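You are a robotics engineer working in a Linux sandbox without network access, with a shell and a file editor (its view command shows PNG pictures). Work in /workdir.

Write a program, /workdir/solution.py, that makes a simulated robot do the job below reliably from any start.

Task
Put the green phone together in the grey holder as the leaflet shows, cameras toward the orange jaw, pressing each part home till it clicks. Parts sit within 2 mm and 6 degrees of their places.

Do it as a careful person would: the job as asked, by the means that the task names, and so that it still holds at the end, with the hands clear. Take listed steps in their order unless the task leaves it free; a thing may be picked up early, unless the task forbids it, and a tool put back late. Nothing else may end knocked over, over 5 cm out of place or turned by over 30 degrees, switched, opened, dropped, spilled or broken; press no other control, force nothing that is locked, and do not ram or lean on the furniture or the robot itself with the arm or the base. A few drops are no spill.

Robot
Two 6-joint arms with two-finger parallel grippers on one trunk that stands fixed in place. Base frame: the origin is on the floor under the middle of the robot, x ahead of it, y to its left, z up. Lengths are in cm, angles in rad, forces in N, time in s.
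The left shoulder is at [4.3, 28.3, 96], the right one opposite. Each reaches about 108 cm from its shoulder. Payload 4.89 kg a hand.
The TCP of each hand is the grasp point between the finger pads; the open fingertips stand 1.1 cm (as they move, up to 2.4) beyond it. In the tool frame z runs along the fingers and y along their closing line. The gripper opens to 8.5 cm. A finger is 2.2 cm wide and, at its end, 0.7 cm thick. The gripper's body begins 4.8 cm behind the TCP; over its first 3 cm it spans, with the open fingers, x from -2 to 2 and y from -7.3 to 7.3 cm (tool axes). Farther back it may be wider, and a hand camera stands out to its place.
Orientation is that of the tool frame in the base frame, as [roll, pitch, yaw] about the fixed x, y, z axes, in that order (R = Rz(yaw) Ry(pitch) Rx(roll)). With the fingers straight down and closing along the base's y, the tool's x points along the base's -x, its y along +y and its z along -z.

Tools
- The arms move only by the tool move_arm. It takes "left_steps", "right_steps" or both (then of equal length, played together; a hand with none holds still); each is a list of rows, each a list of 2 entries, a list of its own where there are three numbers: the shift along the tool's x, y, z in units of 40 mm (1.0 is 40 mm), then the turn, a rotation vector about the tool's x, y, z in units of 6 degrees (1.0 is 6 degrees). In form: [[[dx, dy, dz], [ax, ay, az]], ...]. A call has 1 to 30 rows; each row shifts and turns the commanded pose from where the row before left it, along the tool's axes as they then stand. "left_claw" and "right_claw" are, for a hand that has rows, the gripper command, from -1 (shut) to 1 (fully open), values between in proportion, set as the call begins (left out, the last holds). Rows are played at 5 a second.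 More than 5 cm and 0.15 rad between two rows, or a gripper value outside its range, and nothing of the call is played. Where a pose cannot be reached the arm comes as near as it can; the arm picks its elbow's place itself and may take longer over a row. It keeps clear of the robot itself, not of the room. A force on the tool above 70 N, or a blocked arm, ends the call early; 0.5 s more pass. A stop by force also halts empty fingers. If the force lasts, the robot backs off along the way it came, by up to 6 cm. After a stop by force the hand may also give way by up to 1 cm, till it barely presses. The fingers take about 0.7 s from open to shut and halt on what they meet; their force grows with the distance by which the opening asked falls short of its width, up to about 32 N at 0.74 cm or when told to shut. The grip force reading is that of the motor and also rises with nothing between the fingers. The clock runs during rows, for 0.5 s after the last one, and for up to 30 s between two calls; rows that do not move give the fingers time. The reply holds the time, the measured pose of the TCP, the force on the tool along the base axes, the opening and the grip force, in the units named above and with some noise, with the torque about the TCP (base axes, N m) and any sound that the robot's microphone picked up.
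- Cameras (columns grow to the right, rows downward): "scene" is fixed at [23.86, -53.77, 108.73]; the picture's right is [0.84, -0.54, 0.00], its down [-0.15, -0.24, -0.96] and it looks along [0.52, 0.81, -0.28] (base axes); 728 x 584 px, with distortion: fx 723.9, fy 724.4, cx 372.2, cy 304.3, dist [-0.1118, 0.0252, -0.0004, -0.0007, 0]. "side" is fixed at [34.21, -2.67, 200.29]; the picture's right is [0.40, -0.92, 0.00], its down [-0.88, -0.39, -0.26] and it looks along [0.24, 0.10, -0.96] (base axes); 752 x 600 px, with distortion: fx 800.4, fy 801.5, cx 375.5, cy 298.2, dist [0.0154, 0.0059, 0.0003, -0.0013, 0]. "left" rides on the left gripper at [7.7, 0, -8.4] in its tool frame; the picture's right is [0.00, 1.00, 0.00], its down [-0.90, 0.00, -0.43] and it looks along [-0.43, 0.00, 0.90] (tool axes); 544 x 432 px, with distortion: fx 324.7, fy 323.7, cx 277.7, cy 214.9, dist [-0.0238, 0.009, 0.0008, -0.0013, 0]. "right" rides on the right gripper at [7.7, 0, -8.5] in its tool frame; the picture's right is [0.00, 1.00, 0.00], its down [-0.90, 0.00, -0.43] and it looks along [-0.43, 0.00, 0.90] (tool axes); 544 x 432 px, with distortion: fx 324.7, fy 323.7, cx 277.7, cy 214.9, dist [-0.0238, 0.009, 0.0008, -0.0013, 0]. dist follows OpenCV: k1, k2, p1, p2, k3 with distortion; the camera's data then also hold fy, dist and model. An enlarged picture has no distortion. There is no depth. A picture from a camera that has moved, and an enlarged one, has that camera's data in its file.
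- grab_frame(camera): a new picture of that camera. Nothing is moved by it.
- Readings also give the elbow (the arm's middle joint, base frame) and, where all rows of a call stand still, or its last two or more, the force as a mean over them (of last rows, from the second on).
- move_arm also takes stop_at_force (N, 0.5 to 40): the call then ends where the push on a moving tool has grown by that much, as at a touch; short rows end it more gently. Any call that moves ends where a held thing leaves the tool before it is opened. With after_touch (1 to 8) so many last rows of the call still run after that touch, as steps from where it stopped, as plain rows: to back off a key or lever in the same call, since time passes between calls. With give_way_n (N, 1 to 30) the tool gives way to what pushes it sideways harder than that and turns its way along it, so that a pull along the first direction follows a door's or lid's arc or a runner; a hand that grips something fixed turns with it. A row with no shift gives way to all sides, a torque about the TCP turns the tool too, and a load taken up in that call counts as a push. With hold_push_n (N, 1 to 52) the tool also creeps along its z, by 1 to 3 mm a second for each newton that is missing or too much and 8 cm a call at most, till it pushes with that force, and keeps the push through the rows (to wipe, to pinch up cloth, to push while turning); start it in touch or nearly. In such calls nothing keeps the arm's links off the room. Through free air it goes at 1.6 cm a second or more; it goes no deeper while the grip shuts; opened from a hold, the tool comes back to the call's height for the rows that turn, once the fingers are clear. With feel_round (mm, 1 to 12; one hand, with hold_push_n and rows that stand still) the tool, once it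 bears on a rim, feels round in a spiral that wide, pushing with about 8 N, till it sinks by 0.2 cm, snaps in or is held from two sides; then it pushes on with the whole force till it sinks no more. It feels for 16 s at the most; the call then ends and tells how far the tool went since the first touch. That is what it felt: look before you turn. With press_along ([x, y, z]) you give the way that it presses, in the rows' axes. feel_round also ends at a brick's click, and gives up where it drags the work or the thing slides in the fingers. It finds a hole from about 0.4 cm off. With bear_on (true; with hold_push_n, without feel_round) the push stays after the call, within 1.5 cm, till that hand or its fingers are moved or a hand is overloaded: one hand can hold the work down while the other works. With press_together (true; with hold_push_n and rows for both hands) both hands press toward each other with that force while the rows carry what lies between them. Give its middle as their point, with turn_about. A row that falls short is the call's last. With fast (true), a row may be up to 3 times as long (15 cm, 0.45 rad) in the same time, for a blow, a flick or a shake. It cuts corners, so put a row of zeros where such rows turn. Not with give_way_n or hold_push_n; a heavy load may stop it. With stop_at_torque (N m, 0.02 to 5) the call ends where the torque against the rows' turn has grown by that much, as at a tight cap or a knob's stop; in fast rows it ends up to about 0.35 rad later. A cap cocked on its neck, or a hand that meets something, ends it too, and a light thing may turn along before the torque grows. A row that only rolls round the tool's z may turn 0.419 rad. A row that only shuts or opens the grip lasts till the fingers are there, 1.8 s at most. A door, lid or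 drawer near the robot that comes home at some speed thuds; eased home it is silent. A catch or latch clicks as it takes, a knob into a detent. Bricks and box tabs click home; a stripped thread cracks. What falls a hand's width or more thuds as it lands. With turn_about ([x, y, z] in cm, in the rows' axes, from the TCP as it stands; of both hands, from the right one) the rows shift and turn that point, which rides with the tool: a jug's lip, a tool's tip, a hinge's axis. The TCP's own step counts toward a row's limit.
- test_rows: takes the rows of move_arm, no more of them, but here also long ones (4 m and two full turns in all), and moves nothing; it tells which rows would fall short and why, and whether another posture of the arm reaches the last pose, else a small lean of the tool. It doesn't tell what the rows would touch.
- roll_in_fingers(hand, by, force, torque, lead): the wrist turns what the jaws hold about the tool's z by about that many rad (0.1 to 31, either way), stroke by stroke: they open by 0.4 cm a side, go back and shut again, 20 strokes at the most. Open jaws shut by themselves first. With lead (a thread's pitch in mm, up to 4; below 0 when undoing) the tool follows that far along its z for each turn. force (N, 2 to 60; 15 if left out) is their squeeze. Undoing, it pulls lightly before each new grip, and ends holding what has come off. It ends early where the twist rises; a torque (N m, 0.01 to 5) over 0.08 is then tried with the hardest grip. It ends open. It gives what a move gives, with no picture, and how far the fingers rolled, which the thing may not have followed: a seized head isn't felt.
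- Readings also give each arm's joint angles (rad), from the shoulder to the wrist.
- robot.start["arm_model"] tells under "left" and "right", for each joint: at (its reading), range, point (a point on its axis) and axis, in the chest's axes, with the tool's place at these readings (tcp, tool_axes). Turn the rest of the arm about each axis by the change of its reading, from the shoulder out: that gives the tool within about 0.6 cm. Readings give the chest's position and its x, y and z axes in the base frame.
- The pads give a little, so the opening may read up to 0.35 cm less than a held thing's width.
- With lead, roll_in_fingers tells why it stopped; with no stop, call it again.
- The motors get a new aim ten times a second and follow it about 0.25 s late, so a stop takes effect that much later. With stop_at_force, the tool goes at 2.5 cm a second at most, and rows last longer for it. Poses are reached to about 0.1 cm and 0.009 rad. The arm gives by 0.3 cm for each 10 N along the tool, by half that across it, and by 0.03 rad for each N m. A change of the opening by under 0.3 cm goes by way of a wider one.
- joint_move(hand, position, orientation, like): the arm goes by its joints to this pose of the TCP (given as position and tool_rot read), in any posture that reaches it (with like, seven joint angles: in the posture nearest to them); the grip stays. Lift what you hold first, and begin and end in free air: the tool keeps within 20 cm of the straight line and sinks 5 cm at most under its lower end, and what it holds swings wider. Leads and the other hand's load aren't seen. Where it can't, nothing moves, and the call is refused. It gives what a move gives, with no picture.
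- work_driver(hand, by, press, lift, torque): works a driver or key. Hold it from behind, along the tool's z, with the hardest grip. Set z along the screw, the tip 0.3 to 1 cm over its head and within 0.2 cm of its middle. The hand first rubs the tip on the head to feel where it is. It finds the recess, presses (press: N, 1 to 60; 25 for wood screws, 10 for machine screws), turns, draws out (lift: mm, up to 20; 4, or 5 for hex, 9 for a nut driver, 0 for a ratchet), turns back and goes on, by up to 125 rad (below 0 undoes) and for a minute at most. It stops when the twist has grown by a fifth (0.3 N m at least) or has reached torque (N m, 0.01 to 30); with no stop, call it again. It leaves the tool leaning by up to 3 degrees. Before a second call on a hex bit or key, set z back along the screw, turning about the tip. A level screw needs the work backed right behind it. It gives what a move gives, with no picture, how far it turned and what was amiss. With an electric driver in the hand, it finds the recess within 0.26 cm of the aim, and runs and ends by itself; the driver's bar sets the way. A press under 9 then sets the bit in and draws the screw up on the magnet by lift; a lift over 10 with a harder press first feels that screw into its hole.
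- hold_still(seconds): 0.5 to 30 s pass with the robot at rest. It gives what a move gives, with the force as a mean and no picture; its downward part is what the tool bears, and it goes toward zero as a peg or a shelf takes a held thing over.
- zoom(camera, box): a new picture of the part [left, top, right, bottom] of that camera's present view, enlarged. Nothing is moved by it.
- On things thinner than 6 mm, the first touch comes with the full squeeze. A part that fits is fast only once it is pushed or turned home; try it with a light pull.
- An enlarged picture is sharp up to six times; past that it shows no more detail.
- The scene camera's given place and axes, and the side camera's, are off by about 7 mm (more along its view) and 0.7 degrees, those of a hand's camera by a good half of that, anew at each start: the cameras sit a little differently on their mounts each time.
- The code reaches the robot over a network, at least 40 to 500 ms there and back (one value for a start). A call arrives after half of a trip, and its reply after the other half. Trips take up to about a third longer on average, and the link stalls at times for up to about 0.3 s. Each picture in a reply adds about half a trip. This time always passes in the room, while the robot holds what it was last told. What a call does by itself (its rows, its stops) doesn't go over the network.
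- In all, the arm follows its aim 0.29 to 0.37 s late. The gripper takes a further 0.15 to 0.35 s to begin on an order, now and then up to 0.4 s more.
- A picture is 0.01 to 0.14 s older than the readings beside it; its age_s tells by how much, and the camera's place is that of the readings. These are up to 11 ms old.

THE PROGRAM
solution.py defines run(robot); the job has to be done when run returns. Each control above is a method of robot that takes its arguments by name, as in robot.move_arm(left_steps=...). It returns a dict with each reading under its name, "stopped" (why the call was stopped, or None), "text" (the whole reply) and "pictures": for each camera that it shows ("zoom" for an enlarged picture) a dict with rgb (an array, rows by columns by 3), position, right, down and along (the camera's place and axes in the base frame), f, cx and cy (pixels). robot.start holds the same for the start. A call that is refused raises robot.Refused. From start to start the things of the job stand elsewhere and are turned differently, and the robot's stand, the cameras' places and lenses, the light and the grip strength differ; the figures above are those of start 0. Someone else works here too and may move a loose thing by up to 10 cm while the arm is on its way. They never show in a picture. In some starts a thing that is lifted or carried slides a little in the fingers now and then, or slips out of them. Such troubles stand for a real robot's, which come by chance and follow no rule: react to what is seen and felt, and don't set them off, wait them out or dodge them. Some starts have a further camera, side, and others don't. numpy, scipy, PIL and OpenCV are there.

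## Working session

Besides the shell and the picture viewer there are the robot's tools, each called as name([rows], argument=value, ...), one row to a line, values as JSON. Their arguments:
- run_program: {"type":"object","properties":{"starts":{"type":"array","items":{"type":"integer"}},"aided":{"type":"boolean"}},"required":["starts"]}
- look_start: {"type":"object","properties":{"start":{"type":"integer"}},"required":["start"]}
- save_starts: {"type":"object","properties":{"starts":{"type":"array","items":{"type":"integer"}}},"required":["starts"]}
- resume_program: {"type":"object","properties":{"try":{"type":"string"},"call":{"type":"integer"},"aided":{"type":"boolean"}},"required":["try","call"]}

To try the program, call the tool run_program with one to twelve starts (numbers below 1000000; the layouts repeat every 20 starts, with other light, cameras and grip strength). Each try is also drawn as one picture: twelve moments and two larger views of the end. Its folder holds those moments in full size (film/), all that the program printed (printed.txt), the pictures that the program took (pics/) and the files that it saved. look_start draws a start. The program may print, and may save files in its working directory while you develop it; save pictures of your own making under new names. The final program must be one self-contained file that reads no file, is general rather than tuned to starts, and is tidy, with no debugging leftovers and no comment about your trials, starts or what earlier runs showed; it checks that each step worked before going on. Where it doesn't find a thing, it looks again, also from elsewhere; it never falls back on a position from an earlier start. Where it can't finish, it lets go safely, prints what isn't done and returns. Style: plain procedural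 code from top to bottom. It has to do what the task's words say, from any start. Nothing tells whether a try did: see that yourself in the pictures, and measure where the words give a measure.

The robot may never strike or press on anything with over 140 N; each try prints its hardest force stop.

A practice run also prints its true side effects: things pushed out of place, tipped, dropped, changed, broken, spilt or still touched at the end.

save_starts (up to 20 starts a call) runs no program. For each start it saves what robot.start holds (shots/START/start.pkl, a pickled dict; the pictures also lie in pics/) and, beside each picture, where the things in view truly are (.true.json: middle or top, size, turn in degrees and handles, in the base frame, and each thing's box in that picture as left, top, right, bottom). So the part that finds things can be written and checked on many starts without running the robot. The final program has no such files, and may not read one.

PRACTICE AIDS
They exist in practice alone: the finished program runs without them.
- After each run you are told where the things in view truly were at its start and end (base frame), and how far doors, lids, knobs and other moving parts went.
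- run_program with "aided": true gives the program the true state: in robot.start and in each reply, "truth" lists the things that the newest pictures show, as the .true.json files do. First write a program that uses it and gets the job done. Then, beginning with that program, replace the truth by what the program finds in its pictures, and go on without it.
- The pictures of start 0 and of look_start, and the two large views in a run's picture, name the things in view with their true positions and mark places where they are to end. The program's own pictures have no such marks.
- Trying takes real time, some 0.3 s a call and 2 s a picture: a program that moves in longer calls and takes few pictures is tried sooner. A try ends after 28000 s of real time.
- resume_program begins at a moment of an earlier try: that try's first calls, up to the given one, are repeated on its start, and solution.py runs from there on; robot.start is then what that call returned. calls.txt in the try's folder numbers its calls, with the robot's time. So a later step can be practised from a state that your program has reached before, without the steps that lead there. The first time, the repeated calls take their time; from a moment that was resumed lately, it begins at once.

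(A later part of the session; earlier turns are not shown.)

run_program(starts=[42,45,52,44,21,54,55,57,58,59])

```text
start 42: the program ran to its end; ended at 837 s after 663 calls; force stops 0; side effects: none; picture: runs/024_start42/film.png
truly, at the start (base frame, cm): bare phone frame middle [77.2, 19.6, 75.5], turned -102.0 degrees; main board middle [74.6, -4.5, 75.4], turned -94.0 degrees; main camera middle [85.6, -4.5, 75.5], turned -94.0 degrees; earpiece middle [79.6, -14.7, 75.4], turned -94.0 degrees; wide camera middle [80.0, -9.3, 75.5], turned -94.0 degrees; usb board middle [84.8, -15.1, 75.4], turned -94.0 degrees; vibration motor middle [85.2, -9.7, 75.4], turned -94.0 degrees; loudspeaker middle [80.4, -4.2, 75.5], turned -94.0 degrees; slim battery middle [86.2, 26.3, 75.4], turned -102.0 degrees; board cover middle [74.0, -12.5, 75.3], turned -94.0 degrees; port cover middle [69.1, -8.6, 75.3], turned -94.0 degrees; green back shell middle [73.5, 29.0, 75.0], turned -102.0 degrees; large parts mat middle [78.1, 23.7, 74.6], turned -102.0 degrees; small parts mat middle [77.4, -9.2, 74.6], turned -94.0 degrees; red tape gun middle [82.4, 45.4, 76.9], turned 10.0 degrees
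truly, at the end (base frame, cm): bare phone frame middle [80.0, 5.0, 76.3], turned -90.0 degrees; main board middle [83.8, 4.1, 76.5], turned -90.0 degrees; main camera middle [85.4, 6.8, 76.6], turned -90.0 degrees; earpiece middle [85.8, 4.9, 76.6], turned -90.0 degrees; wide camera middle [83.8, 6.8, 76.6], turned -90.0 degrees; usb board middle [74.4, 6.1, 76.5], turned -91.0 degrees; vibration motor middle [75.6, 6.6, 76.6], turned -90.0 degrees; loudspeaker middle [75.0, 3.4, 76.6], turned -90.0 degrees; slim battery middle [79.3, 5.0, 76.6], turned -90.0 degrees; board cover middle [83.8, 4.1, 76.8], turned -90.0 degrees; port cover middle [74.4, 6.1, 76.8], turned -91.0 degrees; green back shell middle [80.0, 5.0, 76.8], turned -90.0 degrees; large parts mat middle [78.1, 23.7, 74.6], turned -102.0 degrees; red tape gun middle [82.4, 45.4, 76.9], turned 10.0 degrees; brown return carton right bottom flap middle [71.3, 65.0, 74.4], turned to -0.0 degrees (shut 90.0, open 0.0); brown return carton back bottom flap middle [70.9, 68.0, 75.1], turned to 0.0 degrees (shut 90.0, open 0.0)
truly, parts that move: light switch rocker turns from -7 (shut) to 7 (open) degrees: 7 at the start, 7 to 7 on the way, 7 at the end; brown return carton right bottom flap turns from 90 (shut) to 0 (open) degrees: -0 at the start, -0 to -0 on the way, -0 at the end; brown return carton back bottom flap turns from 90 (shut) to 0 (open) degrees: 0 at the start, 0 to 0 on the way, 0 at the end; brown return carton right top flap turns from 90 (shut) to 0 (open) degrees: -0 at the start, -0 to -0 on the way, -0 at the end; brown return carton right wall turns from 90 (shut) to 0 (open) degrees: 2 at the start, 2 to 2 on the way, 2 at the end
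The phone is together.
calls 516 pictures 147 real 1136

start 45: the program ran to its end; ended at 896 s after 697 calls; force stops 0; side effects: none; picture: runs/024_start45/film.png
truly, at the start (base frame, cm): bare phone frame middle [84.3, 5.4, 75.5], turned -93.0 degrees; main board middle [82.1, -16.1, 75.4], turned -97.0 degrees; main camera middle [93.1, -16.6, 75.5], turned -97.0 degrees; earpiece middle [86.7, -26.5, 75.4], turned -97.0 degrees; wide camera middle [87.4, -21.1, 75.5], turned -97.0 degrees; usb board middle [91.9, -27.1, 75.4], turned -97.0 degrees; vibration motor middle [92.5, -21.7, 75.4], turned -97.0 degrees; loudspeaker middle [87.9, -16.0, 75.5], turned -97.0 degrees; slim battery middle [92.1, 13.5, 75.4], turned -93.0 degrees; board cover middle [81.2, -24.0, 75.3], turned -97.0 degrees; port cover middle [76.4, -19.9, 75.3], turned -97.0 degrees; green back shell middle [76.1, 19.8, 74.6], turned -81.0 degrees; large parts mat middle [84.5, 9.6, 74.6], turned -93.0 degrees; small parts mat middle [84.8, -20.8, 74.6], turned -97.0 degrees; red tape gun middle [87.4, 35.4, 76.9], turned 10.0 degrees
truly, at the end (base frame, cm): bare phone frame middle [85.0, -5.0, 76.3], turned -90.0 degrees; main board middle [88.8, -5.9, 76.5], turned -90.0 degrees; main camera middle [90.4, -3.2, 76.6], turned -90.0 degrees; earpiece middle [90.8, -5.1, 76.6], turned -91.0 degrees; wide camera middle [88.8, -3.2, 76.6], turned -90.0 degrees; usb board middle [79.4, -3.9, 76.5], turned -90.0 degrees; vibration motor middle [80.6, -3.4, 76.6], turned -90.0 degrees; loudspeaker middle [80.0, -6.6, 76.6], turned -90.0 degrees; slim battery middle [84.3, -5.0, 76.6], turned -90.0 degrees; board cover middle [88.8, -5.9, 76.8],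 turned -91.0 degrees; port cover middle [79.4, -3.9, 76.8], turned -91.0 degrees; green back shell middle [85.0, -5.0, 76.8], turned -90.0 degrees; brown return carton right bottom flap middle [76.3, 55.0, 74.4], turned to -0.0 degrees (shut 90.0, open 0.0); brown return carton back bottom flap middle [75.9, 58.0, 75.1], turned to 0.0 degrees (shut 90.0, open 0.0); brown return carton right wall middle [84.0, 55.0, 74.4], turned to 2.0 degrees (shut 90.0, open 0.0); brown return carton back wall middle [84.0, 58.0, 75.1], turned to 178.0 degrees (shut 90.0, open 0.0)
truly, parts that move: light switch rocker turns from -7 (shut) to 7 (open) degrees: 7 at the start, 7 to 7 on the way, 7 at the end; brown return carton right wall turns from 90 (shut) to 0 (open) degrees: 2 at the start, 2 to 2 on the way, 2 at the end; brown return carton back wall turns from 90 (shut) to 0 (open) degrees: 178 at the start, 178 to 178 on the way, 178 at the end; brown return carton right top flap turns from 90 (shut) to 0 (open) degrees: -0 at the start, -0 to -0 on the way, -0 at the end; brown return carton right bottom flap turns from 90 (shut) to 0 (open) degrees: -0 at the start, -0 to -0 on the way, -0 at the end; brown return carton back bottom flap turns from 90 (shut) to 0 (open) degrees: 0 at the start, 0 to 0 on the way, 0 at the end
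The phone is together.
calls 540 pictures 157 real 1244

start 52: the program ran to its end; ended at 991 s after 729 calls; force stops 0; side effects: none; picture: runs/024_start52/film.png
truly, at the start (base frame, cm): bare phone frame middle [75.5, 21.8, 75.5], turned -90.0 degrees; main board middle [70.3, -3.4, 75.4], turned -89.0 degrees; main camera middle [81.3, -2.3, 75.5], turned -89.0 degrees; earpiece middle [76.4, -13.0, 75.4], turned -89.0 degrees; wide camera middle [76.2, -7.6, 75.5], turned -89.0 degrees; usb board middle [81.6, -12.9, 75.4], turned -89.0 degrees; vibration motor middle [81.4, -7.5, 75.4], turned -89.0 degrees; loudspeaker middle [76.1, -2.4, 75.5], turned -89.0 degrees; slim battery middle [82.9, 30.2, 75.4], turned -90.0 degrees; board cover middle [70.5, -11.4, 75.3], turned -89.0 degrees; port cover middle [65.2, -7.9, 75.3], turned -89.0 degrees; green back shell middle [59.5, 25.8, 74.4], turned -180.0 degrees; large parts mat middle [75.5, 26.0, 74.6], turned -90.0 degrees; small parts mat middle [73.6, -7.7, 74.6], turned -89.0 degrees; red tape gun middle [77.4, 50.4, 76.9], turned 10.0 degrees; green phone leaflet middle [96.9, 10.0, 88.5], turned -90.0 degrees
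truly, at the end (base frame, cm): bare phone frame middle [75.0, 10.0, 76.3], turned -90.0 degrees; main board middle [78.8, 9.1, 76.5], turned -90.0 degrees; main camera middle [80.4, 11.8, 76.6], turned -91.0 degrees; earpiece middle [80.8, 9.9, 76.6], turned -90.0 degrees; wide camera middle [78.8, 11.8, 76.6], turned -90.0 degrees; usb board middle [69.4, 11.1, 76.5], turned -90.0 degrees; vibration motor middle [70.6, 11.6, 76.6], turned -91.0 degrees; loudspeaker middle [70.0, 8.4, 76.6], turned -90.0 degrees; slim battery middle [74.3, 10.0, 76.6], turned -90.0 degrees; board cover middle [78.8, 9.1, 76.8], turned -89.0 degrees; port cover middle [69.4, 11.1, 76.8], turned -89.0 degrees; green back shell middle [75.0, 10.0, 76.8], turned -90.0 degrees; large parts mat middle [75.5, 26.0, 74.6], turned -90.0 degrees; red tape gun middle [77.4, 50.4, 76.9], turned 10.0 degrees; brown return carton right bottom flap middle [66.3, 70.0, 74.4], turned to -0.0 degrees (shut 90.0, open 0.0); brown return carton back bottom flap middle [65.9, 73.0, 75.1], turned to 0.0 degrees (shut 90.0, open 0.0)
truly, parts that move: light switch rocker turns from -7 (shut) to 7 (open) degrees: 7 at the start, 7 to 7 on the way, 7 at the end; brown return carton right bottom flap turns from 90 (shut) to 0 (open) degrees: -0 at the start, -0 to -0 on the way, -0 at the end; brown return carton back bottom flap turns from 90 (shut) to 0 (open) degrees: 0 at the start, 0 to 0 on the way, 0 at the end; brown return carton right top flap turns from 90 (shut) to 0 (open) degrees: -0 at the start, -0 to -0 on the way, -0 at the end
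The phone is together.
calls 572 pictures 157 real 1301

start 44: the program ran to its end; ended at 1014 s after 667 calls; force stops 0; side effects: none; picture: runs/024_start44/film.png
truly, at the start (base frame, cm): bare phone frame middle [70.5, 6.8, 75.5], turned -90.0 degrees; main board middle [66.6, -17.4, 75.4], turned -101.0 degrees; main camera middle [77.5, -18.7, 75.5], turned -101.0 degrees; earpiece middle [70.4, -28.1, 75.4], turned -101.0 degrees; wide camera middle [71.5, -22.8, 75.5], turned -101.0 degrees; usb board middle [75.5, -29.1, 75.4], turned -101.0 degrees; vibration motor middle [76.6, -23.8, 75.4], turned -101.0 degrees; loudspeaker middle [72.4, -17.7, 75.5], turned -101.0 degrees; slim battery middle [77.9, 15.2, 75.4], turned -90.0 degrees; board cover middle [65.1, -25.2, 75.3], turned -101.0 degrees; port cover middle [60.7, -20.7, 75.3], turned -101.0 degrees; green back shell middle [57.1, 10.9, 74.7], turned -158.0 degrees; large parts mat middle [70.5, 11.0, 74.6], turned -90.0 degrees; small parts mat middle [68.9, -22.3, 74.6], turned -101.0 degrees; red tape gun middle [72.4, 35.4, 76.9], turned 10.0 degrees; green phone leaflet middle [91.9, -5.0, 88.5], turned -90.0 degrees
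truly, at the end (base frame, cm): bare phone frame middle [70.0, -5.0, 76.3], turned -90.0 degrees; main board middle [73.8, -5.9, 76.5], turned -90.0 degrees; main camera middle [75.4, -3.2, 76.6], turned -91.0 degrees; earpiece middle [75.8, -5.1, 76.6], turned -89.0 degrees; wide camera middle [73.8, -3.2, 76.6], turned -90.0 degrees; usb board middle [64.4, -3.9, 76.5], turned -91.0 degrees; vibration motor middle [65.6, -3.4, 76.6], turned -90.0 degrees; loudspeaker middle [64.9, -6.6, 76.6], turned -90.0 degrees; slim battery middle [69.3, -5.0, 76.6], turned -91.0 degrees; board cover middle [73.8, -5.9, 76.8], turned -91.0 degrees; port cover middle [64.4, -3.9, 76.8], turned -90.0 degrees; green back shell middle [70.0, -5.0, 76.8], turned -90.0 degrees; brown return carton right bottom flap middle [61.3, 55.0, 74.4], turned to -0.0 degrees (shut 90.0, open 0.0); brown return carton back bottom flap middle [60.9, 58.0, 75.1], turned to 0.0 degrees (shut 90.0, open 0.0); red tape gun middle [72.4, 35.4, 76.9], turned 10.0 degrees; brown return carton right wall middle [69.0, 55.0, 74.4], turned to 2.0 degrees (shut 90.0, open 0.0)
truly, parts that move: light switch rocker turns from -7 (shut) to 7 (open) degrees: 7 at the start, 7 to 7 on the way, 7 at the end; brown return carton right bottom flap turns from 90 (shut) to 0 (open) degrees: -0 at the start, -0 to -0 on the way, -0 at the end; brown return carton back bottom flap turns from 90 (shut) to 0 (open) degrees: 0 at the start, 0 to 0 on the way, 0 at the end; brown return carton right wall turns from 90 (shut) to 0 (open) degrees: 2 at the start, 2 to 2 on the way, 2 at the end
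The phone is together.
calls 510 pictures 157 real 1275

start 21: the program ran to its end; ended at 694 s after 549 calls; force stops 0; side effects: none; picture: runs/024_start21/film.png
truly, at the start (base frame, cm): bare phone frame middle [68.1, 12.0, 75.5], turned -90.0 degrees; main board middle [62.9, -13.8, 75.4], turned -92.0 degrees; main camera middle [73.9, -13.4, 75.5], turned -92.0 degrees; earpiece middle [68.3, -23.8, 75.4], turned -92.0 degrees; wide camera middle [68.5, -18.4, 75.5], turned -92.0 degrees; usb board middle [73.5, -24.0, 75.4], turned -92.0 degrees; vibration motor middle [73.7, -18.6, 75.4], turned -92.0 degrees; loudspeaker middle [68.7, -13.2, 75.5], turned -92.0 degrees; slim battery middle [75.4, 20.5, 75.4], turned -90.0 degrees; board cover middle [62.6, -21.8, 75.3], turned -92.0 degrees; port cover middle [57.6, -18.0, 75.3], turned -92.0 degrees; green back shell middle [62.4, 20.4, 75.0], turned -90.0 degrees; large parts mat middle [68.1, 16.2, 74.6], turned -90.0 degrees; green phone leaflet middle [90.8, 4.2, 88.5], turned -86.0 degrees; red tape gun middle [72.4, 40.4, 76.9], turned 10.0 degrees; small parts mat middle [65.9, -18.3, 74.6], turned -92.0 degrees
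truly, at the end (base frame, cm): bare phone frame middle [70.0, 0.0, 76.3], turned -90.0 degrees; main board middle [73.8, -0.9, 76.5], turned -90.0 degrees; main camera middle [75.4, 1.8, 76.6], turned -90.0 degrees; earpiece middle [75.8, -0.1, 76.6], turned -90.0 degrees; wide camera middle [73.8, 1.8, 76.6], turned -90.0 degrees; usb board middle [64.4, 1.1, 76.5], turned -90.0 degrees; vibration motor middle [65.6, 1.6, 76.6], turned -90.0 degrees; loudspeaker middle [65.0, -1.6, 76.6], turned -90.0 degrees; slim battery middle [69.3, 0.0, 76.6], turned -90.0 degrees; board cover middle [73.8, -0.9, 76.8], turned -90.0 degrees; port cover middle [64.4, 1.1, 76.8], turned -90.0 degrees; green back shell middle [70.0, 0.0, 76.8], turned -90.0 degrees; red tape gun middle [72.4, 40.4, 76.9], turned 10.0 degrees; brown return carton right bottom flap middle [61.3, 60.0, 74.4], turned to -0.0 degrees (shut 90.0, open 0.0); brown return carton back bottom flap middle [60.9, 63.0, 75.1], turned to 0.0 degrees (shut 90.0, open 0.0); small parts mat middle [65.9, -18.3, 74.6], turned -92.0 degrees
truly, parts that move: light switch rocker turns from -7 (shut) to 7 (open) degrees: 7 at the start, 7 to 7 on the way, 7 at the end; brown return carton right bottom flap turns from 90 (shut) to 0 (open) degrees: -0 at the start, -0 to -0 on the way, -0 at the end; brown return carton back bottom flap turns from 90 (shut) to 0 (open) degrees: 0 at the start, 0 to 0 on the way, 0 at the end
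The phone is together.
calls 414 pictures 135 real 973

start 54: the program ran to its end; ended at 794 s after 582 calls; force stops 0; side effects: none; picture: runs/024_start54/film.png
truly, at the start (base frame, cm): bare phone frame middle [82.6, 6.5, 75.5], turned -84.0 degrees; main board middle [78.0, -14.3, 75.4], turned -100.0 degrees; main camera middle [89.0, -15.5, 75.5], turned -100.0 degrees; earpiece middle [81.9, -24.9, 75.4], turned -100.0 degrees; wide camera middle [82.9, -19.6, 75.5], turned -100.0 degrees; usb board middle [87.0, -25.9, 75.4], turned -100.0 degrees; vibration motor middle [88.0, -20.6, 75.4], turned -100.0 degrees; loudspeaker middle [83.8, -14.5, 75.5], turned -100.0 degrees; slim battery middle [89.2, 15.6, 75.4], turned -84.0 degrees; board cover middle [76.5, -22.1, 75.3], turned -100.0 degrees; port cover middle [72.1, -17.6, 75.3], turned -100.0 degrees; green back shell middle [76.2, 14.3, 75.0], turned -84.0 degrees; small parts mat middle [80.3, -19.2, 74.6], turned -100.0 degrees; large parts mat middle [82.2, 10.7, 74.6], turned -84.0 degrees
truly, at the end (base frame, cm): bare phone frame middle [85.0, -5.0, 76.3], turned -90.0 degrees; main board middle [88.8, -5.9, 76.5], turned -91.0 degrees; main camera middle [90.4, -3.2, 76.6], turned -91.0 degrees; earpiece middle [90.8, -5.1, 76.6], turned -90.0 degrees; wide camera middle [88.8, -3.2, 76.6], turned -89.0 degrees; usb board middle [79.4, -3.9, 76.5], turned -90.0 degrees; vibration motor middle [80.6, -3.4, 76.6], turned -91.0 degrees; loudspeaker middle [79.9, -6.6, 76.6], turned -90.0 degrees; slim battery middle [84.3, -5.0, 76.6], turned -90.0 degrees; board cover middle [88.8, -5.9, 76.8], turned -91.0 degrees; port cover middle [79.4, -3.9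, 76.8], turned -91.0 degrees; green back shell middle [85.0, -5.0, 76.8], turned -90.0 degrees; brown return carton right bottom flap middle [76.3, 55.0, 74.4], turned to -0.0 degrees (shut 90.0, open 0.0); brown return carton back bottom flap middle [75.9, 58.0, 75.1], turned to 0.0 degrees (shut 90.0, open 0.0); brown return carton right wall middle [84.0, 55.0, 74.4], turned to 2.0 degrees (shut 90.0, open 0.0); small parts mat middle [80.3, -19.2, 74.6], turned -100.0 degrees
truly, parts that move: light switch rocker turns from -7 (shut) to 7 (open) degrees: 7 at the start, 7 to 7 on the way, 7 at the end; brown return carton right bottom flap turns from 90 (shut) to 0 (open) degrees: -0 at the start, -0 to -0 on the way, -0 at the end; brown return carton back bottom flap turns from 90 (shut) to 0 (open) degrees: 0 at the start, 0 to 0 on the way, 0 at the end; brown return carton right wall turns from 90 (shut) to 0 (open) degrees: 2 at the start, 2 to 2 on the way, 2 at the end
The phone is together.
calls 443 pictures 139 real 1046

start 55: the program ran to its end; ended at 813 s after 620 calls; force stops 0; side effects: none; picture: runs/024_start55/film.png
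truly, at the start (base frame, cm): bare phone frame middle [80.6, 11.0, 75.5], turned -89.0 degrees; main board middle [77.3, -15.0, 75.4], turned -90.0 degrees; main camera middle [88.3, -14.2, 75.5], turned -90.0 degrees; earpiece middle [83.0, -24.8, 75.4], turned -90.0 degrees; wide camera middle [83.0, -19.4, 75.5], turned -90.0 degrees; usb board middle [88.2, -24.8, 75.4], turned -90.0 degrees; vibration motor middle [88.2, -19.4, 75.4], turned -90.0 degrees; loudspeaker middle [83.1, -14.2, 75.5], turned -90.0 degrees; slim battery middle [87.9, 19.5, 75.4], turned -89.0 degrees; board cover middle [77.2, -23.0, 75.3], turned -90.0 degrees; port cover middle [72.0, -19.4, 75.3], turned -90.0 degrees; green back shell middle [66.5, 13.5, 74.7], turned -178.0 degrees; large parts mat middle [80.5, 15.2, 74.6], turned -89.0 degrees; small parts mat middle [80.4, -19.4, 74.6], turned -90.0 degrees; red tape gun middle [82.4, 40.4, 76.9], turned 10.0 degrees
truly, at the end (base frame, cm): bare phone frame middle [80.0, 0.0, 76.3], turned -90.0 degrees; main board middle [83.8, -0.9, 76.5], turned -91.0 degrees; main camera middle [85.4, 1.8, 76.6], turned -90.0 degrees; earpiece middle [85.8, -0.1, 76.6], turned -90.0 degrees; wide camera middle [83.8, 1.8, 76.6], turned -90.0 degrees; usb board middle [74.4, 1.1, 76.5], turned -89.0 degrees; vibration motor middle [75.6, 1.6, 76.6], turned -88.0 degrees; loudspeaker middle [74.9, -1.6, 76.6], turned -90.0 degrees; slim battery middle [79.3, 0.0, 76.6], turned -90.0 degrees; board cover middle [83.8, -0.9, 76.8], turned -90.0 degrees; port cover middle [74.4, 1.1, 76.8], turned -91.0 degrees; green back shell middle [80.0, 0.0, 76.8], turned -90.0 degrees; brown return carton right bottom flap middle [71.3, 60.0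, 74.4], turned to -0.0 degrees (shut 90.0, open 0.0); brown return carton back bottom flap middle [70.9, 63.0, 75.1], turned to 0.0 degrees (shut 90.0, open 0.0); red tape gun middle [82.4, 40.4, 76.9], turned 10.0 degrees; brown return carton right wall middle [79.0, 60.0, 74.4], turned to 2.0 degrees (shut 90.0, open 0.0)
truly, parts that move: light switch rocker turns from -7 (shut) to 7 (open) degrees: 7 at the start, 7 to 7 on the way, 7 at the end; brown return carton right bottom flap turns from 90 (shut) to 0 (open) degrees: -0 at the start, -0 to -0 on the way, -0 at the end; brown return carton back bottom flap turns from 90 (shut) to 0 (open) degrees: 0 at the start, 0 to 0 on the way, 0 at the end; brown return carton right wall turns from 90 (shut) to 0 (open) degrees: 2 at the start, 2 to 2 on the way, 2 at the end
The phone is together.
calls 479 pictures 141 real 1079

start 57: the program ran to its end; ended at 879 s after 605 calls; force stops 0; side effects: none; picture: runs/024_start57/film.png
truly, at the start (base frame, cm): bare phone frame middle [85.5, 16.8, 75.5], turned -90.0 degrees; main board middle [76.4, -8.6, 75.4], turned -79.0 degrees; main camera middle [87.1, -5.8, 75.5], turned -79.0 degrees; earpiece middle [83.9, -17.2, 75.4], turned -79.0 degrees; wide camera middle [82.9, -11.9, 75.5], turned -79.0 degrees; usb board middle [89.0, -16.2, 75.4], turned -79.0 degrees; vibration motor middle [88.0, -10.9, 75.4], turned -79.0 degrees; loudspeaker middle [82.0, -6.8, 75.5], turned -79.0 degrees; slim battery middle [92.9, 25.2, 75.4], turned -90.0 degrees; board cover middle [77.9, -16.5, 75.3], turned -79.0 degrees; port cover middle [72.1, -13.9, 75.3], turned -79.0 degrees; green back shell middle [70.5, 20.2, 74.6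], turned -171.0 degrees; large parts mat middle [85.5, 21.0, 74.6], turned -90.0 degrees; small parts mat middle [80.4, -12.3, 74.6], turned -79.0 degrees
truly, at the end (base frame, cm): bare phone frame middle [85.0, 5.0, 76.3], turned -90.0 degrees; main board middle [88.8, 4.1, 76.5], turned -90.0 degrees; main camera middle [90.4, 6.8, 76.6], turned -91.0 degrees; earpiece middle [90.8, 4.9, 76.6], turned -92.0 degrees; wide camera middle [88.8, 6.8, 76.6], turned -91.0 degrees; usb board middle [79.4, 6.1, 76.5], turned -90.0 degrees; vibration motor middle [80.6, 6.6, 76.6], turned -90.0 degrees; loudspeaker middle [80.0, 3.4, 76.6], turned -90.0 degrees; slim battery middle [84.3, 5.0, 76.6], turned -90.0 degrees; board cover middle [88.8, 4.1, 76.8], turned -91.0 degrees; port cover middle [79.4, 6.1, 76.8], turned -90.0 degrees; green back shell middle [85.0, 5.0, 76.8], turned -90.0 degrees; brown return carton right bottom flap middle [76.3, 65.0, 74.4], turned to -0.0 degrees (shut 90.0, open 0.0); brown return carton back bottom flap middle [75.9, 68.0, 75.1], turned to 0.0 degrees (shut 90.0, open 0.0); red tape gun middle [87.4, 45.4, 76.9], turned 10.0 degrees
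truly, parts that move: light switch rocker turns from -7 (shut) to 7 (open) degrees: 7 at the start, 7 to 7 on the way, 7 at the end; brown return carton right bottom flap turns from 90 (shut) to 0 (open) degrees: -0 at the start, -0 to -0 on the way, -0 at the end; brown return carton back bottom flap turns from 90 (shut) to 0 (open) degrees: 0 at the start, 0 to 0 on the way, 0 at the end; brown return carton right top flap turns from 90 (shut) to 0 (open) degrees: -0 at the start, -0 to -0 on the way, -0 at the end
The phone is together.
calls 466 pictures 139 real 1198

start 58: the program ran to its end; ended at 818 s after 596 calls; force stops 0; side effects: none; picture: runs/024_start58/film.png
truly, at the start (base frame, cm): bare phone frame middle [73.5, 28.0, 75.5], turned -77.0 degrees; main board middle [67.4, 5.7, 75.4], turned -92.0 degrees; main camera middle [78.4, 6.2, 75.5], turned -92.0 degrees; earpiece middle [72.9, -4.3, 75.4], turned -92.0 degrees; wide camera middle [73.0, 1.1, 75.5], turned -92.0 degrees; usb board middle [78.1, -4.4, 75.4], turned -92.0 degrees; vibration motor middle [78.2, 1.0, 75.4], turned -92.0 degrees; loudspeaker middle [73.2, 6.3, 75.5], turned -92.0 degrees; slim battery middle [78.8, 37.8, 75.4], turned -77.0 degrees; board cover middle [67.1, -2.3, 75.3], turned -92.0 degrees; port cover middle [62.0, 1.4, 75.3], turned -92.0 degrees; green back shell middle [66.1, 34.8, 75.0], turned -77.0 degrees; large parts mat middle [72.5, 32.0, 74.6], turned -77.0 degrees; small parts mat middle [70.4, 1.2, 74.6], turned -92.0 degrees
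truly, at the end (base frame, cm): bare phone frame middle [75.0, 15.0, 76.3], turned -90.0 degrees; main board middle [78.8, 14.1, 76.5], turned -90.0 degrees; main camera middle [80.4, 16.8, 76.6], turned -90.0 degrees; earpiece middle [80.8, 14.9, 76.6], turned -90.0 degrees; wide camera middle [78.8, 16.8, 76.6], turned -88.0 degrees; usb board middle [69.4, 16.1, 76.5], turned -90.0 degrees; vibration motor middle [70.6, 16.6, 76.6], turned -90.0 degrees; loudspeaker middle [70.0, 13.4, 76.6], turned -90.0 degrees; slim battery middle [74.3, 15.0, 76.6], turned -90.0 degrees; board cover middle [78.8, 14.1, 76.8], turned -90.0 degrees; port cover middle [69.4, 16.1, 76.8], turned -88.0 degrees; green back shell middle [75.0, 15.0, 76.8], turned -90.0 degrees; large parts mat middle [72.5, 32.0, 74.6], turned -77.0 degrees; red tape gun middle [77.4, 55.4, 76.9], turned 10.0 degrees
truly, parts that move: light switch rocker turns from -7 (shut) to 7 (open) degrees: 7 at the start, 7 to 7 on the way, 7 at the end; brown return carton right top flap turns from 90 (shut) to 0 (open) degrees: -0 at the start, -0 to -0 on the way, -0 at the end
The phone is together.
calls 452 pictures 144 real 1135

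start 59: the program ran to its end; ended at 1015 s after 586 calls; force stops 0; side effects: none; picture: runs/024_start59/film.png
truly, at the start (base frame, cm): bare phone frame middle [85.5, 21.8, 75.5], turned -90.0 degrees; main board middle [77.4, -3.5, 75.4], turned -83.0 degrees; main camera middle [88.2, -1.4, 75.5], turned -83.0 degrees; earpiece middle [84.3, -12.5, 75.4], turned -83.0 degrees; wide camera middle [83.7, -7.1, 75.5], turned -83.0 degrees; usb board middle [89.5, -11.9, 75.4], turned -83.0 degrees; vibration motor middle [88.8, -6.5, 75.4], turned -83.0 degrees; loudspeaker middle [83.0, -2.0, 75.5], turned -83.0 degrees; slim battery middle [92.9, 30.2, 75.4], turned -90.0 degrees; board cover middle [78.3, -11.4, 75.3], turned -83.0 degrees; port cover middle [72.7, -8.5, 75.3], turned -83.0 degrees; green back shell middle [72.3, 18.6, 74.7], turned -8.0 degrees; large parts mat middle [85.5, 26.0, 74.6], turned -90.0 degrees; small parts mat middle [81.1, -7.4, 74.6], turned -83.0 degrees
truly, at the end (base frame, cm): bare phone frame middle [85.0, 10.0, 76.3], turned -90.0 degrees; main board middle [88.8, 9.1, 76.5], turned -90.0 degrees; main camera middle [90.4, 11.8, 76.6], turned -90.0 degrees; earpiece middle [90.8, 9.9, 76.6], turned -91.0 degrees; wide camera middle [88.8, 11.8, 76.6], turned -90.0 degrees; usb board middle [79.4, 11.1, 76.5], turned -90.0 degrees; vibration motor middle [80.6, 11.6, 76.6], turned -90.0 degrees; loudspeaker middle [80.0, 8.4, 76.6], turned -90.0 degrees; slim battery middle [84.3, 10.0, 76.6], turned -90.0 degrees; board cover middle [88.8, 9.1, 76.8], turned -90.0 degrees; port cover middle [79.4, 11.1, 76.8], turned -89.0 degrees; green back shell middle [85.0, 10.0, 76.8], turned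 -90.0 degrees; large parts mat middle [85.5, 26.0, 74.6], turned -90.0 degrees
truly, parts that move: light switch rocker turns from -7 (shut) to 7 (open) degrees: 7 at the start, 7 to 7 on the way, 7 at the end; brown return carton right top flap turns from 90 (shut) to 0 (open) degrees: -0 at the start, -0 to -0 on the way, -0 at the end
The phone is together.
calls 444 pictures 142 real 1264
```

```bash
cd /workdir && cp solution.py my/sol_v024.py && cp -r src my/src_v024 && for d in runs/024*; do echo -n "$d snaps $(grep -c 'heard: snap' $d/moves.txt) pops $(grep -c 'heard: pop' $d/moves.txt) left $(grep -c 'held th' $d/moves.txt); "; done; echo; python3 summ.py 024 | cut -c1-330; python3 summ.py 024 -a | grep -o "^  [a-z ]*\|SLID[^)]*)" | tr '\n' ' ' | grep -o "[a-z][a-z ]* \(SLID[^)]*) \)\+" | cut -c1-150
```

```text
runs/024_start21 snaps 12 pops 0 left 0; runs/024_start42 snaps 12 pops 0 left 0; runs/024_start44 snaps 12 pops 0 left 0; runs/024_start45 snaps 12 pops 0 left 0; runs/024_start52 snaps 12 pops 0 left 0; runs/024_start54 snaps 12 pops 0 left 0; runs/024_start55 snaps 12 pops 0 left 0; runs/024_start57 snaps 13 pops 1 left 1; runs/024_start58 snaps 12 pops 0 left 0; runs/024_start59 snaps 12 pops 0 left 0; 
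024_start21 The phone is together. calls 414 pictures 135 real 973 
024_start42 The phone is together. calls 516 pictures 147 real 1136  
  frame     s84 M97 l:c97 h88 t(5,3,22) h88 t(1,4,17) M90 [2,4,15 0,0,0] P3 P6 P10! M90 [-1,0,3 0,0,0] CALl85 CALr83 
024_start44 The phone is together. calls 510 pictures 157 real 1275  
  frame     s87 M96 l:c93 h89 t(5,1,16) h89 t(1,0,17) M90 [3,0,16 -0,0,-0] P3 P6 P10! M93 [-1,3,3 -0,0,0] CALl84 CALr81  
  earpiece  s81 M99 r:c100 h100 t(-1,-3,33) M59 s80 M60 [-16,1,23 -0,12,-0] r:c64 DOWN(-3,10,20) h50 SLID27(4,1,-7 p-7) t(4,-2,24) M64 [-12,3,15 -0,9,0] r:c65 DOWN(4,-6,29) h54 SLID90(-6,-6,19 p-7) t(-1,-1,34) M64 [-11,0,11 1,9,1] r:c73 DOWN(-6,-10,31) h75 SLID97(12,-8,-7 p-9) t(1,0,3) M87 [1,-3,14 1,-0,1] P3! M77 [0,2,2 0,-1,1]
  back shel s51 M92 l:c89 DOWN(4,-2,54) M92 l:c93 h91 t(2,-1,-1) M93 [3,2,-12 1,-0,-0]
024_start45 The phone is together. calls 540 pictures 157 real 1244  
  back shel s57 M90 l:c93 DOWN(-10,8,68) M92 l:c94 DOWN(10,-17,68) M89 l:c94 DOWN(35,-26,63) M90 l:c93 h93 t(5,0,9) h94 t(-1,1,8) M81 [1,2,2 1,-1,0] P3! M86 [5,3,-13 0,-1,0]
024_start52 The phone is together. calls 572 pictures 157 real 1301  
  back shel s31 M68 l:c75 DOWN(7,-5,42) M59 s33 M63 l:c70 DOWN(1,-4,16) h86 t(1,-3,20) M76 [-9,0,20 1,-1,0] P3! M78 [-8,1,6 -0,-1,-0]
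024_start54 The phone is together. calls 443 pictures 139 real 1046 
024_start55 The phone is together. calls 479 pictures 141 real 1079 
024_start57 The phone is together. calls 466 pictures 139 real 1198  
  frame     s86 M95 l:c94 LOST0(-48,-1194,246) M88 [-5,-2,13 -0,0,0] P3 P6! M90 [-1,0,5 -0,0,0] CALl74 CALr83  
  frame     P3 P6 P10 P14  
  earpiece  P3 P6 P10 P14 
024_start58 The phone is together. calls 452 pictures 144 real 1135  
  port cove s89 M97 l:c100 h100 SLID89(-3,-1,5 p-11) t(5,0,56) h99 SLID89(-5,0,6 p-12) t(-8,-5,54) h100 SLID92(-8,-1,6 p-11) t(1,1,55) M66 [-5,2,24 0,-12,-0] l:c89 DOWN(8,-5,29) h78 t(-3,-3,22) M94 [-2,1,6 1,-0,3] 
024_start59 The phone is together. calls 444 pictures 142 real 1264  
  frame     s86 M97 l:c93 h89 t(8,0,31) h89 t(4,3,18) M89 [0,-2,14 -0,0,-0] P3 P6 P10! M92 [-1,1,4 -0,0,-0] CALl85 CALr77 
holder    s   frame     s   main boar s   earpiece  s   main came s   wide came s   usb board s SLID60(0,-4,0 p-3) 
vibration s   loudspeak s   battery   s   board cov s   port cove s SLID95(-6,-1,6 p-11) 
back shel s   holder    s   frame     s   main boar s   earpiece  s   main came s   wide came s   usb board s   vibration s   loudspeak s SLID100(0,-1
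battery   s   board cov s   port cove s   back shel s   holder    s   frame     s   main boar s   earpiece  s SLID27(4,1,-7 p-7) SLID90(-6,-6,19 p-7) 
main came s   wide came s   usb board s SLID77(-17,0,23 p1) 
vibration s   loudspeak s   battery   s   board cov s   port cove s SLID90(-2,-4,-3 p-12) SLID86(0,0,-4 p-12) 
back shel s   holder    s   frame     s   main boar s   earpiece  s   main came s   wide came s   usb board s   vibration s   loudspeak s   battery   
back shel s   holder    s   frame     s   main boar s SLID70(4,-8,1 p-4) 
earpiece  s   main came s   wide came s   usb board s   vibration s   loudspeak s   battery   s   board cov s   port cove s   back shel s   holder    
back shel s   holder    s   frame     s   main boar s   earpiece  s   main came s   wide came s   usb board s SLID37(25,5,-25 p8) 
vibration s   loudspeak s   battery   s   board cov s   port cove s   back shel s   holder    s   frame     s   main boar s   earpiece  s   frame     
back shel s   holder    s   frame     s   main boar s   earpiece  s   main came s   wide came s   usb board s   vibration s   loudspeak s   battery   
back shel s   holder    s   frame     s   main boar s   earpiece  s   main came s   wide came s   usb board s SLID41(33,4,-37 p7) 
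vibration s   loudspeak s   battery   s SLID98(0,0,-49 p0) 
board cov s SLID100(3,2,-28 p-1) SLID100(16,2,-27 p-1) SLID100(17,1,-26 p-1) SLID100(16,2,-25 p-1) SLID100(15,2,-23 p-1) 
port cove s SLID95(-1,-4,1 p-11) 
```

```bash
cd /workdir; ls; wc -l src/*; cat build.py
```

```text
an3.py
an3b.py
an4.py
an5.py
an6.py
an7.py
an8.py
ba1.py
ba2.py
build.py
core1.py
dev.py
exp1.py
exp10.py
exp11.py
exp12.py
exp13.py
exp14.py
exp15.py
exp16.py
exp2.py
exp3.py
exp4.py
exp5.py
exp6.py
exp7.py
exp8.py
exp9.py
find1.py
fit1.py
fit2.py
fit3.py
gen_models.py
lib0.py
lib1.py
lib2.py
m_lit.py
models0.py
models1.py
mont.py
my
offl.py
pics
reach.py
reach2.py
runs
shapes_io.py
shots
solution.py
src
start0
summ.py
t_cal.py
t_cal2.py
t_false.py
t_find.py
t_held.py
t_shell.py
t_shell2.py
vis0.py
vis2.py
vw.py
   16 src/a_head.py
  147 src/b_shape.py
   40 src/c_pose.py
   95 src/d_move.py
   52 src/e_see.py
  262 src/f_find.py
  371 src/g_work.py
   17 src/z_debug.py
 1000 total
import sys, re
parts = 'a_head b_shape c_pose d_move e_see f_find g_work'.split()
s = ''.join(open(f'/workdir/src/{p}.py').read() for p in parts)
if 'final' in sys.argv:
    s = ''.join(l for l in s.splitlines(True) if not l.rstrip().endswith('#D'))
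else:
    s += open('/workdir/src/z_debug.py').read()
    for extra in sys.argv[1:]: s += '\n' + open(extra).read()
compile(s, 'solution.py', 'exec'); open('/workdir/solution.py', 'w').write(s); print(len(s.splitlines()), 'lines')
```

```bash
cd /workdir; cat src/a_head.py src/b_shape.py src/c_pose.py
```

```text
"""Puts the green phone together in the grey holder.

Every thing is known by its shape, a list of coloured blocks and discs in its own axes: u along the
phone toward the orange jaw, v to the left, z up from its foot. A thing is found roughly by matching
its sketch against a picture, and exactly by fitting its edges in close pictures of the hand cameras.
Poses are 4 x 4 matrices in the base frame; lengths are in cm.
"""
import cv2
import numpy as np
from numpy.linalg import inv, norm
from scipy import fft
from scipy.optimize import least_squares
from scipy.spatial.transform import Rotation
import pickle, time, traceback #D
np.set_printoptions(suppress=True, linewidth=200, precision=3) #D
LOG = [] #D


# ---------------------------------------------------------------- shapes

BLACK = (46, 45, 44)
INK = (28, 27, 26)
SILVER = (185, 182, 172)
GREY = (120, 116, 108)
STEEL = (92, 92, 92)
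FLOOR = (160, 150, 135)
WHITE = (225, 215, 200)
GOLD = (205, 155, 40)
ORANGE = (220, 110, 30)
YELLOW = (225, 180, 35)
BEIGE = (175, 160, 125)
BOARD_GREEN = (42, 92, 52)
BOARD_BLUE = (35, 65, 115)
LENS_BLUE = (55, 85, 150)
SHELL_GREEN = (55, 125, 72)
HIDDEN = (-1, -1, -1)
BRIGHT = 118


def block(u0, u1, v0, v1, z0, z1, colour):
    return [u0, v0, z0, u1, v1, z1, 0, *colour]


def body(half_u, half_v, z, colour):
    return block(-half_u, half_u, -half_v, half_v, 0, z, colour)


def patch(u0, u1, v0, v1, z, colour):
    return block(u0, u1, v0, v1, z - 0.002, z, colour)


def disc(u, v, radius, z, colour):
    return [u - radius, v - radius, z - 0.002, u + radius, v + radius, z, 1, *colour]


SHAPES = {
    'holder': np.array([
        body(9.299, 4.202, 0.514, STEEL),
        block(-6.551, 6.551, -1.978, 1.978, 0.514, 1.976, BLACK),
        block(6.539, 7.446, -3.511, 3.511, 0.514, 2.087, ORANGE),
        block(6.679, 7.446, -3.511, 3.511, 2.087, 2.26, ORANGE),
        block(5.309, 6.539, 2.936, 3.511, 0.514, 2.087, ORANGE),
        block(5.309, 6.539, 3.108, 3.511, 2.087, 2.26, ORANGE),
        block(5.309, 6.539, -3.511, -2.936, 0.514, 2.087, ORANGE),
        block(5.309, 6.539, -3.511, -3.108, 2.087, 2.26, ORANGE),
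        block(-7.446, -6.539, -3.511, 3.511, 0.514, 2.087, WHITE),
        block(-7.446, -6.679, -3.511, 3.511, 2.087, 2.26, WHITE),
        block(-6.539, -5.309, 2.936, 3.511, 0.514, 2.087, WHITE),
        block(-6.539, -5.309, 3.108, 3.511, 2.087, 2.26, WHITE),
        block(-6.539, -5.309, -3.511, -2.936, 0.514, 2.087, WHITE),
        block(-6.539, -5.309, -3.511, -3.108, 2.087, 2.26, WHITE)]),
    'frame': np.array([
        body(6.486, 2.898, 0.329, BLACK),
        patch(-6.217, 6.245, -2.635, 2.626, 0.33, FLOOR),
        patch(-3.294, 1.915, 0.795, 1.602, 0.334, WHITE),
        patch(-3.294, 1.914, -1.606, -0.8, 0.334, WHITE),
        patch(6.229, 6.499, -2.617, 2.613, 0.362, BLACK),
        block(-6.35, -6.218, -2.639, 2.635, 0.329, 0.514, BLACK),
        block(1.01, 6.285, 2.629, 2.752, 0.329, 0.524, BLACK),
        block(1.014, 6.265, -2.753, -2.636, 0.329, 0.538, BLACK),
        block(-6.234, -2.387, 2.624, 2.752, 0.329, 0.513, BLACK),
        block(-6.226, -2.379, -2.757, -2.634, 0.329, 0.529, BLACK),
        block(2.344, 2.489, -2.649, 2.579, 0.329, 0.445, BLACK),
        block(-3.859, -3.717, -2.621, 2.594, 0.329, 0.437, BLACK),
        block(2.499, 6.234, 0.878, 1.018, 0.329, 0.455, BLACK),
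        block(4.498, 4.636, 0.884, 2.586, 0.329, 0.461, BLACK),
        block(5.178, 5.321, -2.632, 0.985, 0.329, 0.454, BLACK),
        block(-5.042, -4.898, -0.43, 2.582, 0.329, 0.435, BLACK),
        block(-6.222, -3.855, -0.541, -0.402, 0.329, 0.454, BLACK),
        block(1.014, 2.346, 2.293, 2.493, 0.329, 0.443, BLACK),
        block(1.013, 2.357, -2.493, -2.296, 0.329, 0.418, BLACK),
        block(-3.75, -2.383, 2.294, 2.493, 0.329, 0.469, BLACK),
        block(-3.74, -2.381, -2.492, -2.297, 0.329, 0.426, BLACK),
        block(2.521, 3.162, 1.046, 2.603, 0.329, 0.459, BLACK),
        block(5.3, 6.23, -2.616, -1.002, 0.329, 0.457, BLACK),
        block(-4.94, -3.86, -0.487, 0.6, 0.329, 0.445, BLACK)]),
    'main board': np.array([
        body(1.308, 1.719, 0.189, BOARD_GREEN),
        block(-0.513, 1.157, -0.298, 1.57, 0.189, 0.309, SILVER),
        block(0.106, 1.11, -1.519, -0.501, 0.189, 0.311, BLACK),
        block(-0.697, -0.135, -1.321, -0.601, 0.189, 0.301, BLACK),
        block(-1.194, -0.916, 0.724, 1.518, 0.189, 0.308, GOLD),
        block(-1.194, -0.916, -1.098, -0.304, 0.189, 0.308, GOLD)]),
    'earpiece': np.array([
        body(0.423, 0.901, 0.388, BLACK),
        patch(-0.313, 0.306, -0.404, 0.784, 0.429, GREY),
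        patch(0.068, 0.287, -0.827, -0.511, 0.43, GOLD),
        patch(-0.294, -0.076, -0.827, -0.511, 0.43, GOLD)]),
    'main camera': np.array([
        body(0.766, 0.763, 0.498, SILVER),
        disc(-0.001, 0.079, 0.613, 0.537, BLACK),
        patch(-0.674, 0.674, -0.766, -0.589, 0.528, ORANGE)]),
    'wide camera': np.array([
        body(0.628, 0.768, 0.412, BLACK),
        disc(-0.002, 0.079, 0.469, 0.484, LENS_BLUE),
        disc(-0.001, 0.079, 0.254, 0.494, INK),
        patch(-0.537, 0.529, -0.763, -0.594, 0.464, ORANGE)]),
    'usb board': np.array([
        body(0.552, 1.48, 0.145, BOARD_BLUE),
        block(0.154, 0.455, 0.484, 1.382, 0.145, 0.305, GOLD),
        block(-0.448, -0.025, 0.788, 1.373, 0.145, 0.33, BLACK),
        block(-0.5, 0.195, -1.42, -0.556, 0.145, 0.228, SILVER)]),
    'vibration motor': np.array([
        body(0.473, 0.976, 0.361, SILVER),
        patch(-0.441, 0.394, -0.942, -0.482, 0.401, ORANGE),
        disc(-0.271, -0.102, 0.058, 0.4, BLACK),
        disc(-0.271, 0.7, 0.058, 0.399, BLACK),
        disc(0.25, -0.102, 0.058, 0.4, BLACK),
        disc(0.251, 0.7, 0.058, 0.399, BLACK)]),
    'loudspeaker': np.array([
        body(1.137, 1.005, 0.416, BLACK),
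        patch(-0.95, 0.34, -0.811, 0.807, 0.472, BEIGE),
        patch(0.594, 0.944, 0.354, 0.647, 0.482, GOLD),
        patch(0.593, 0.943, -0.098, 0.196, 0.485, GOLD),
        patch(-0.848, 0.244, -0.671, -0.603, 0.484, BLACK),
        patch(-0.849, 0.244, -0.491, -0.422, 0.485, BLACK),
        patch(-0.849, 0.245, -0.311, -0.242, 0.484, BLACK),
        patch(-0.849, 0.244, -0.13, -0.061, 0.484, BLACK),
        patch(-0.849, 0.244, 0.05, 0.119, 0.483, BLACK),
        patch(-0.849, 0.244, 0.231, 0.3, 0.484, BLACK),
        patch(-0.849, 0.244, 0.411, 0.48, 0.484, BLACK),
        patch(-0.849, 0.244, 0.592, 0.661, 0.484, BLACK)]),
    'battery': np.array([
        body(2.998, 2.254, 0.423, YELLOW),
        patch(-2.654, 2.132, -1.901, 1.905, 0.453, WHITE),
        patch(2.354, 2.914, -2.154, 2.156, 0.451, BLACK),
        patch(2.411, 2.844, -0.703, -0.298, 0.462, GOLD),
        patch(2.409, 2.843, -1.303, -0.898, 0.465, GOLD),
        patch(2.409, 2.843, -1.903, -1.498, 0.465, GOLD)]),
    'board cover': np.array([
        body(1.305, 1.723, 0.166, SILVER),
        patch(-1.168, 1.156, 0.824, 1.574, 0.203, BLACK)]),
    'port cover': np.array([
        body(0.547, 1.48, 0.187, SILVER),
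        patch(-0.409, 0.401, 0.583, 1.331, 0.219, BLACK)]),
    'back shell': np.array([
        body(6.498, 2.897, 0.662, SHELL_GREEN),
        patch(2.908, 6.22, 0.951, 2.651, 0.707, INK),
        disc(3.813, 1.851, 0.455, 0.766, SILVER),
        disc(3.808, 1.848, 0.361, 0.769, INK),
        disc(5.419, 1.852, 0.555, 0.766, SILVER),
        disc(5.415, 1.849, 0.46, 0.769, INK)]),
}


# ---------------------------------------------------------------- poses

def placed(position=(0, 0, 0), yaw=0.0, pitch=0.0, roll=0.0):
    pose = np.eye(4)
    pose[:3, :3] = Rotation.from_euler('xyz', [roll, pitch, yaw], degrees=True).as_matrix()
    pose[:3, 3] = position
    return pose


def shifted(pose, shift):
    """The pose moved along the base axes."""
    pose = pose.copy()
    pose[:3, 3] += shift
    return pose


def lifted(pose, height):
    return shifted(pose, [0, 0, height])


def nudged(pose, change):
    """The pose shifted by change[:3] and turned by change[3:], both in its own axes."""
    step = np.eye(4)
    step[:3, :3] = cv2.Rodrigues(np.array(change[3:6], float))[0]
    step[:3, 3] = change[:3]
    return pose @ step


def apply(pose, points):
    return np.asarray(points, float) @ pose[:3, :3].T + pose[:3, 3]


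def yaw_of(pose):
    return np.degrees(np.arctan2(pose[1, 0], pose[0, 0]))


def tilt_of(pose):
    return np.degrees(np.arccos(min(pose[2, 2], 1)))
```

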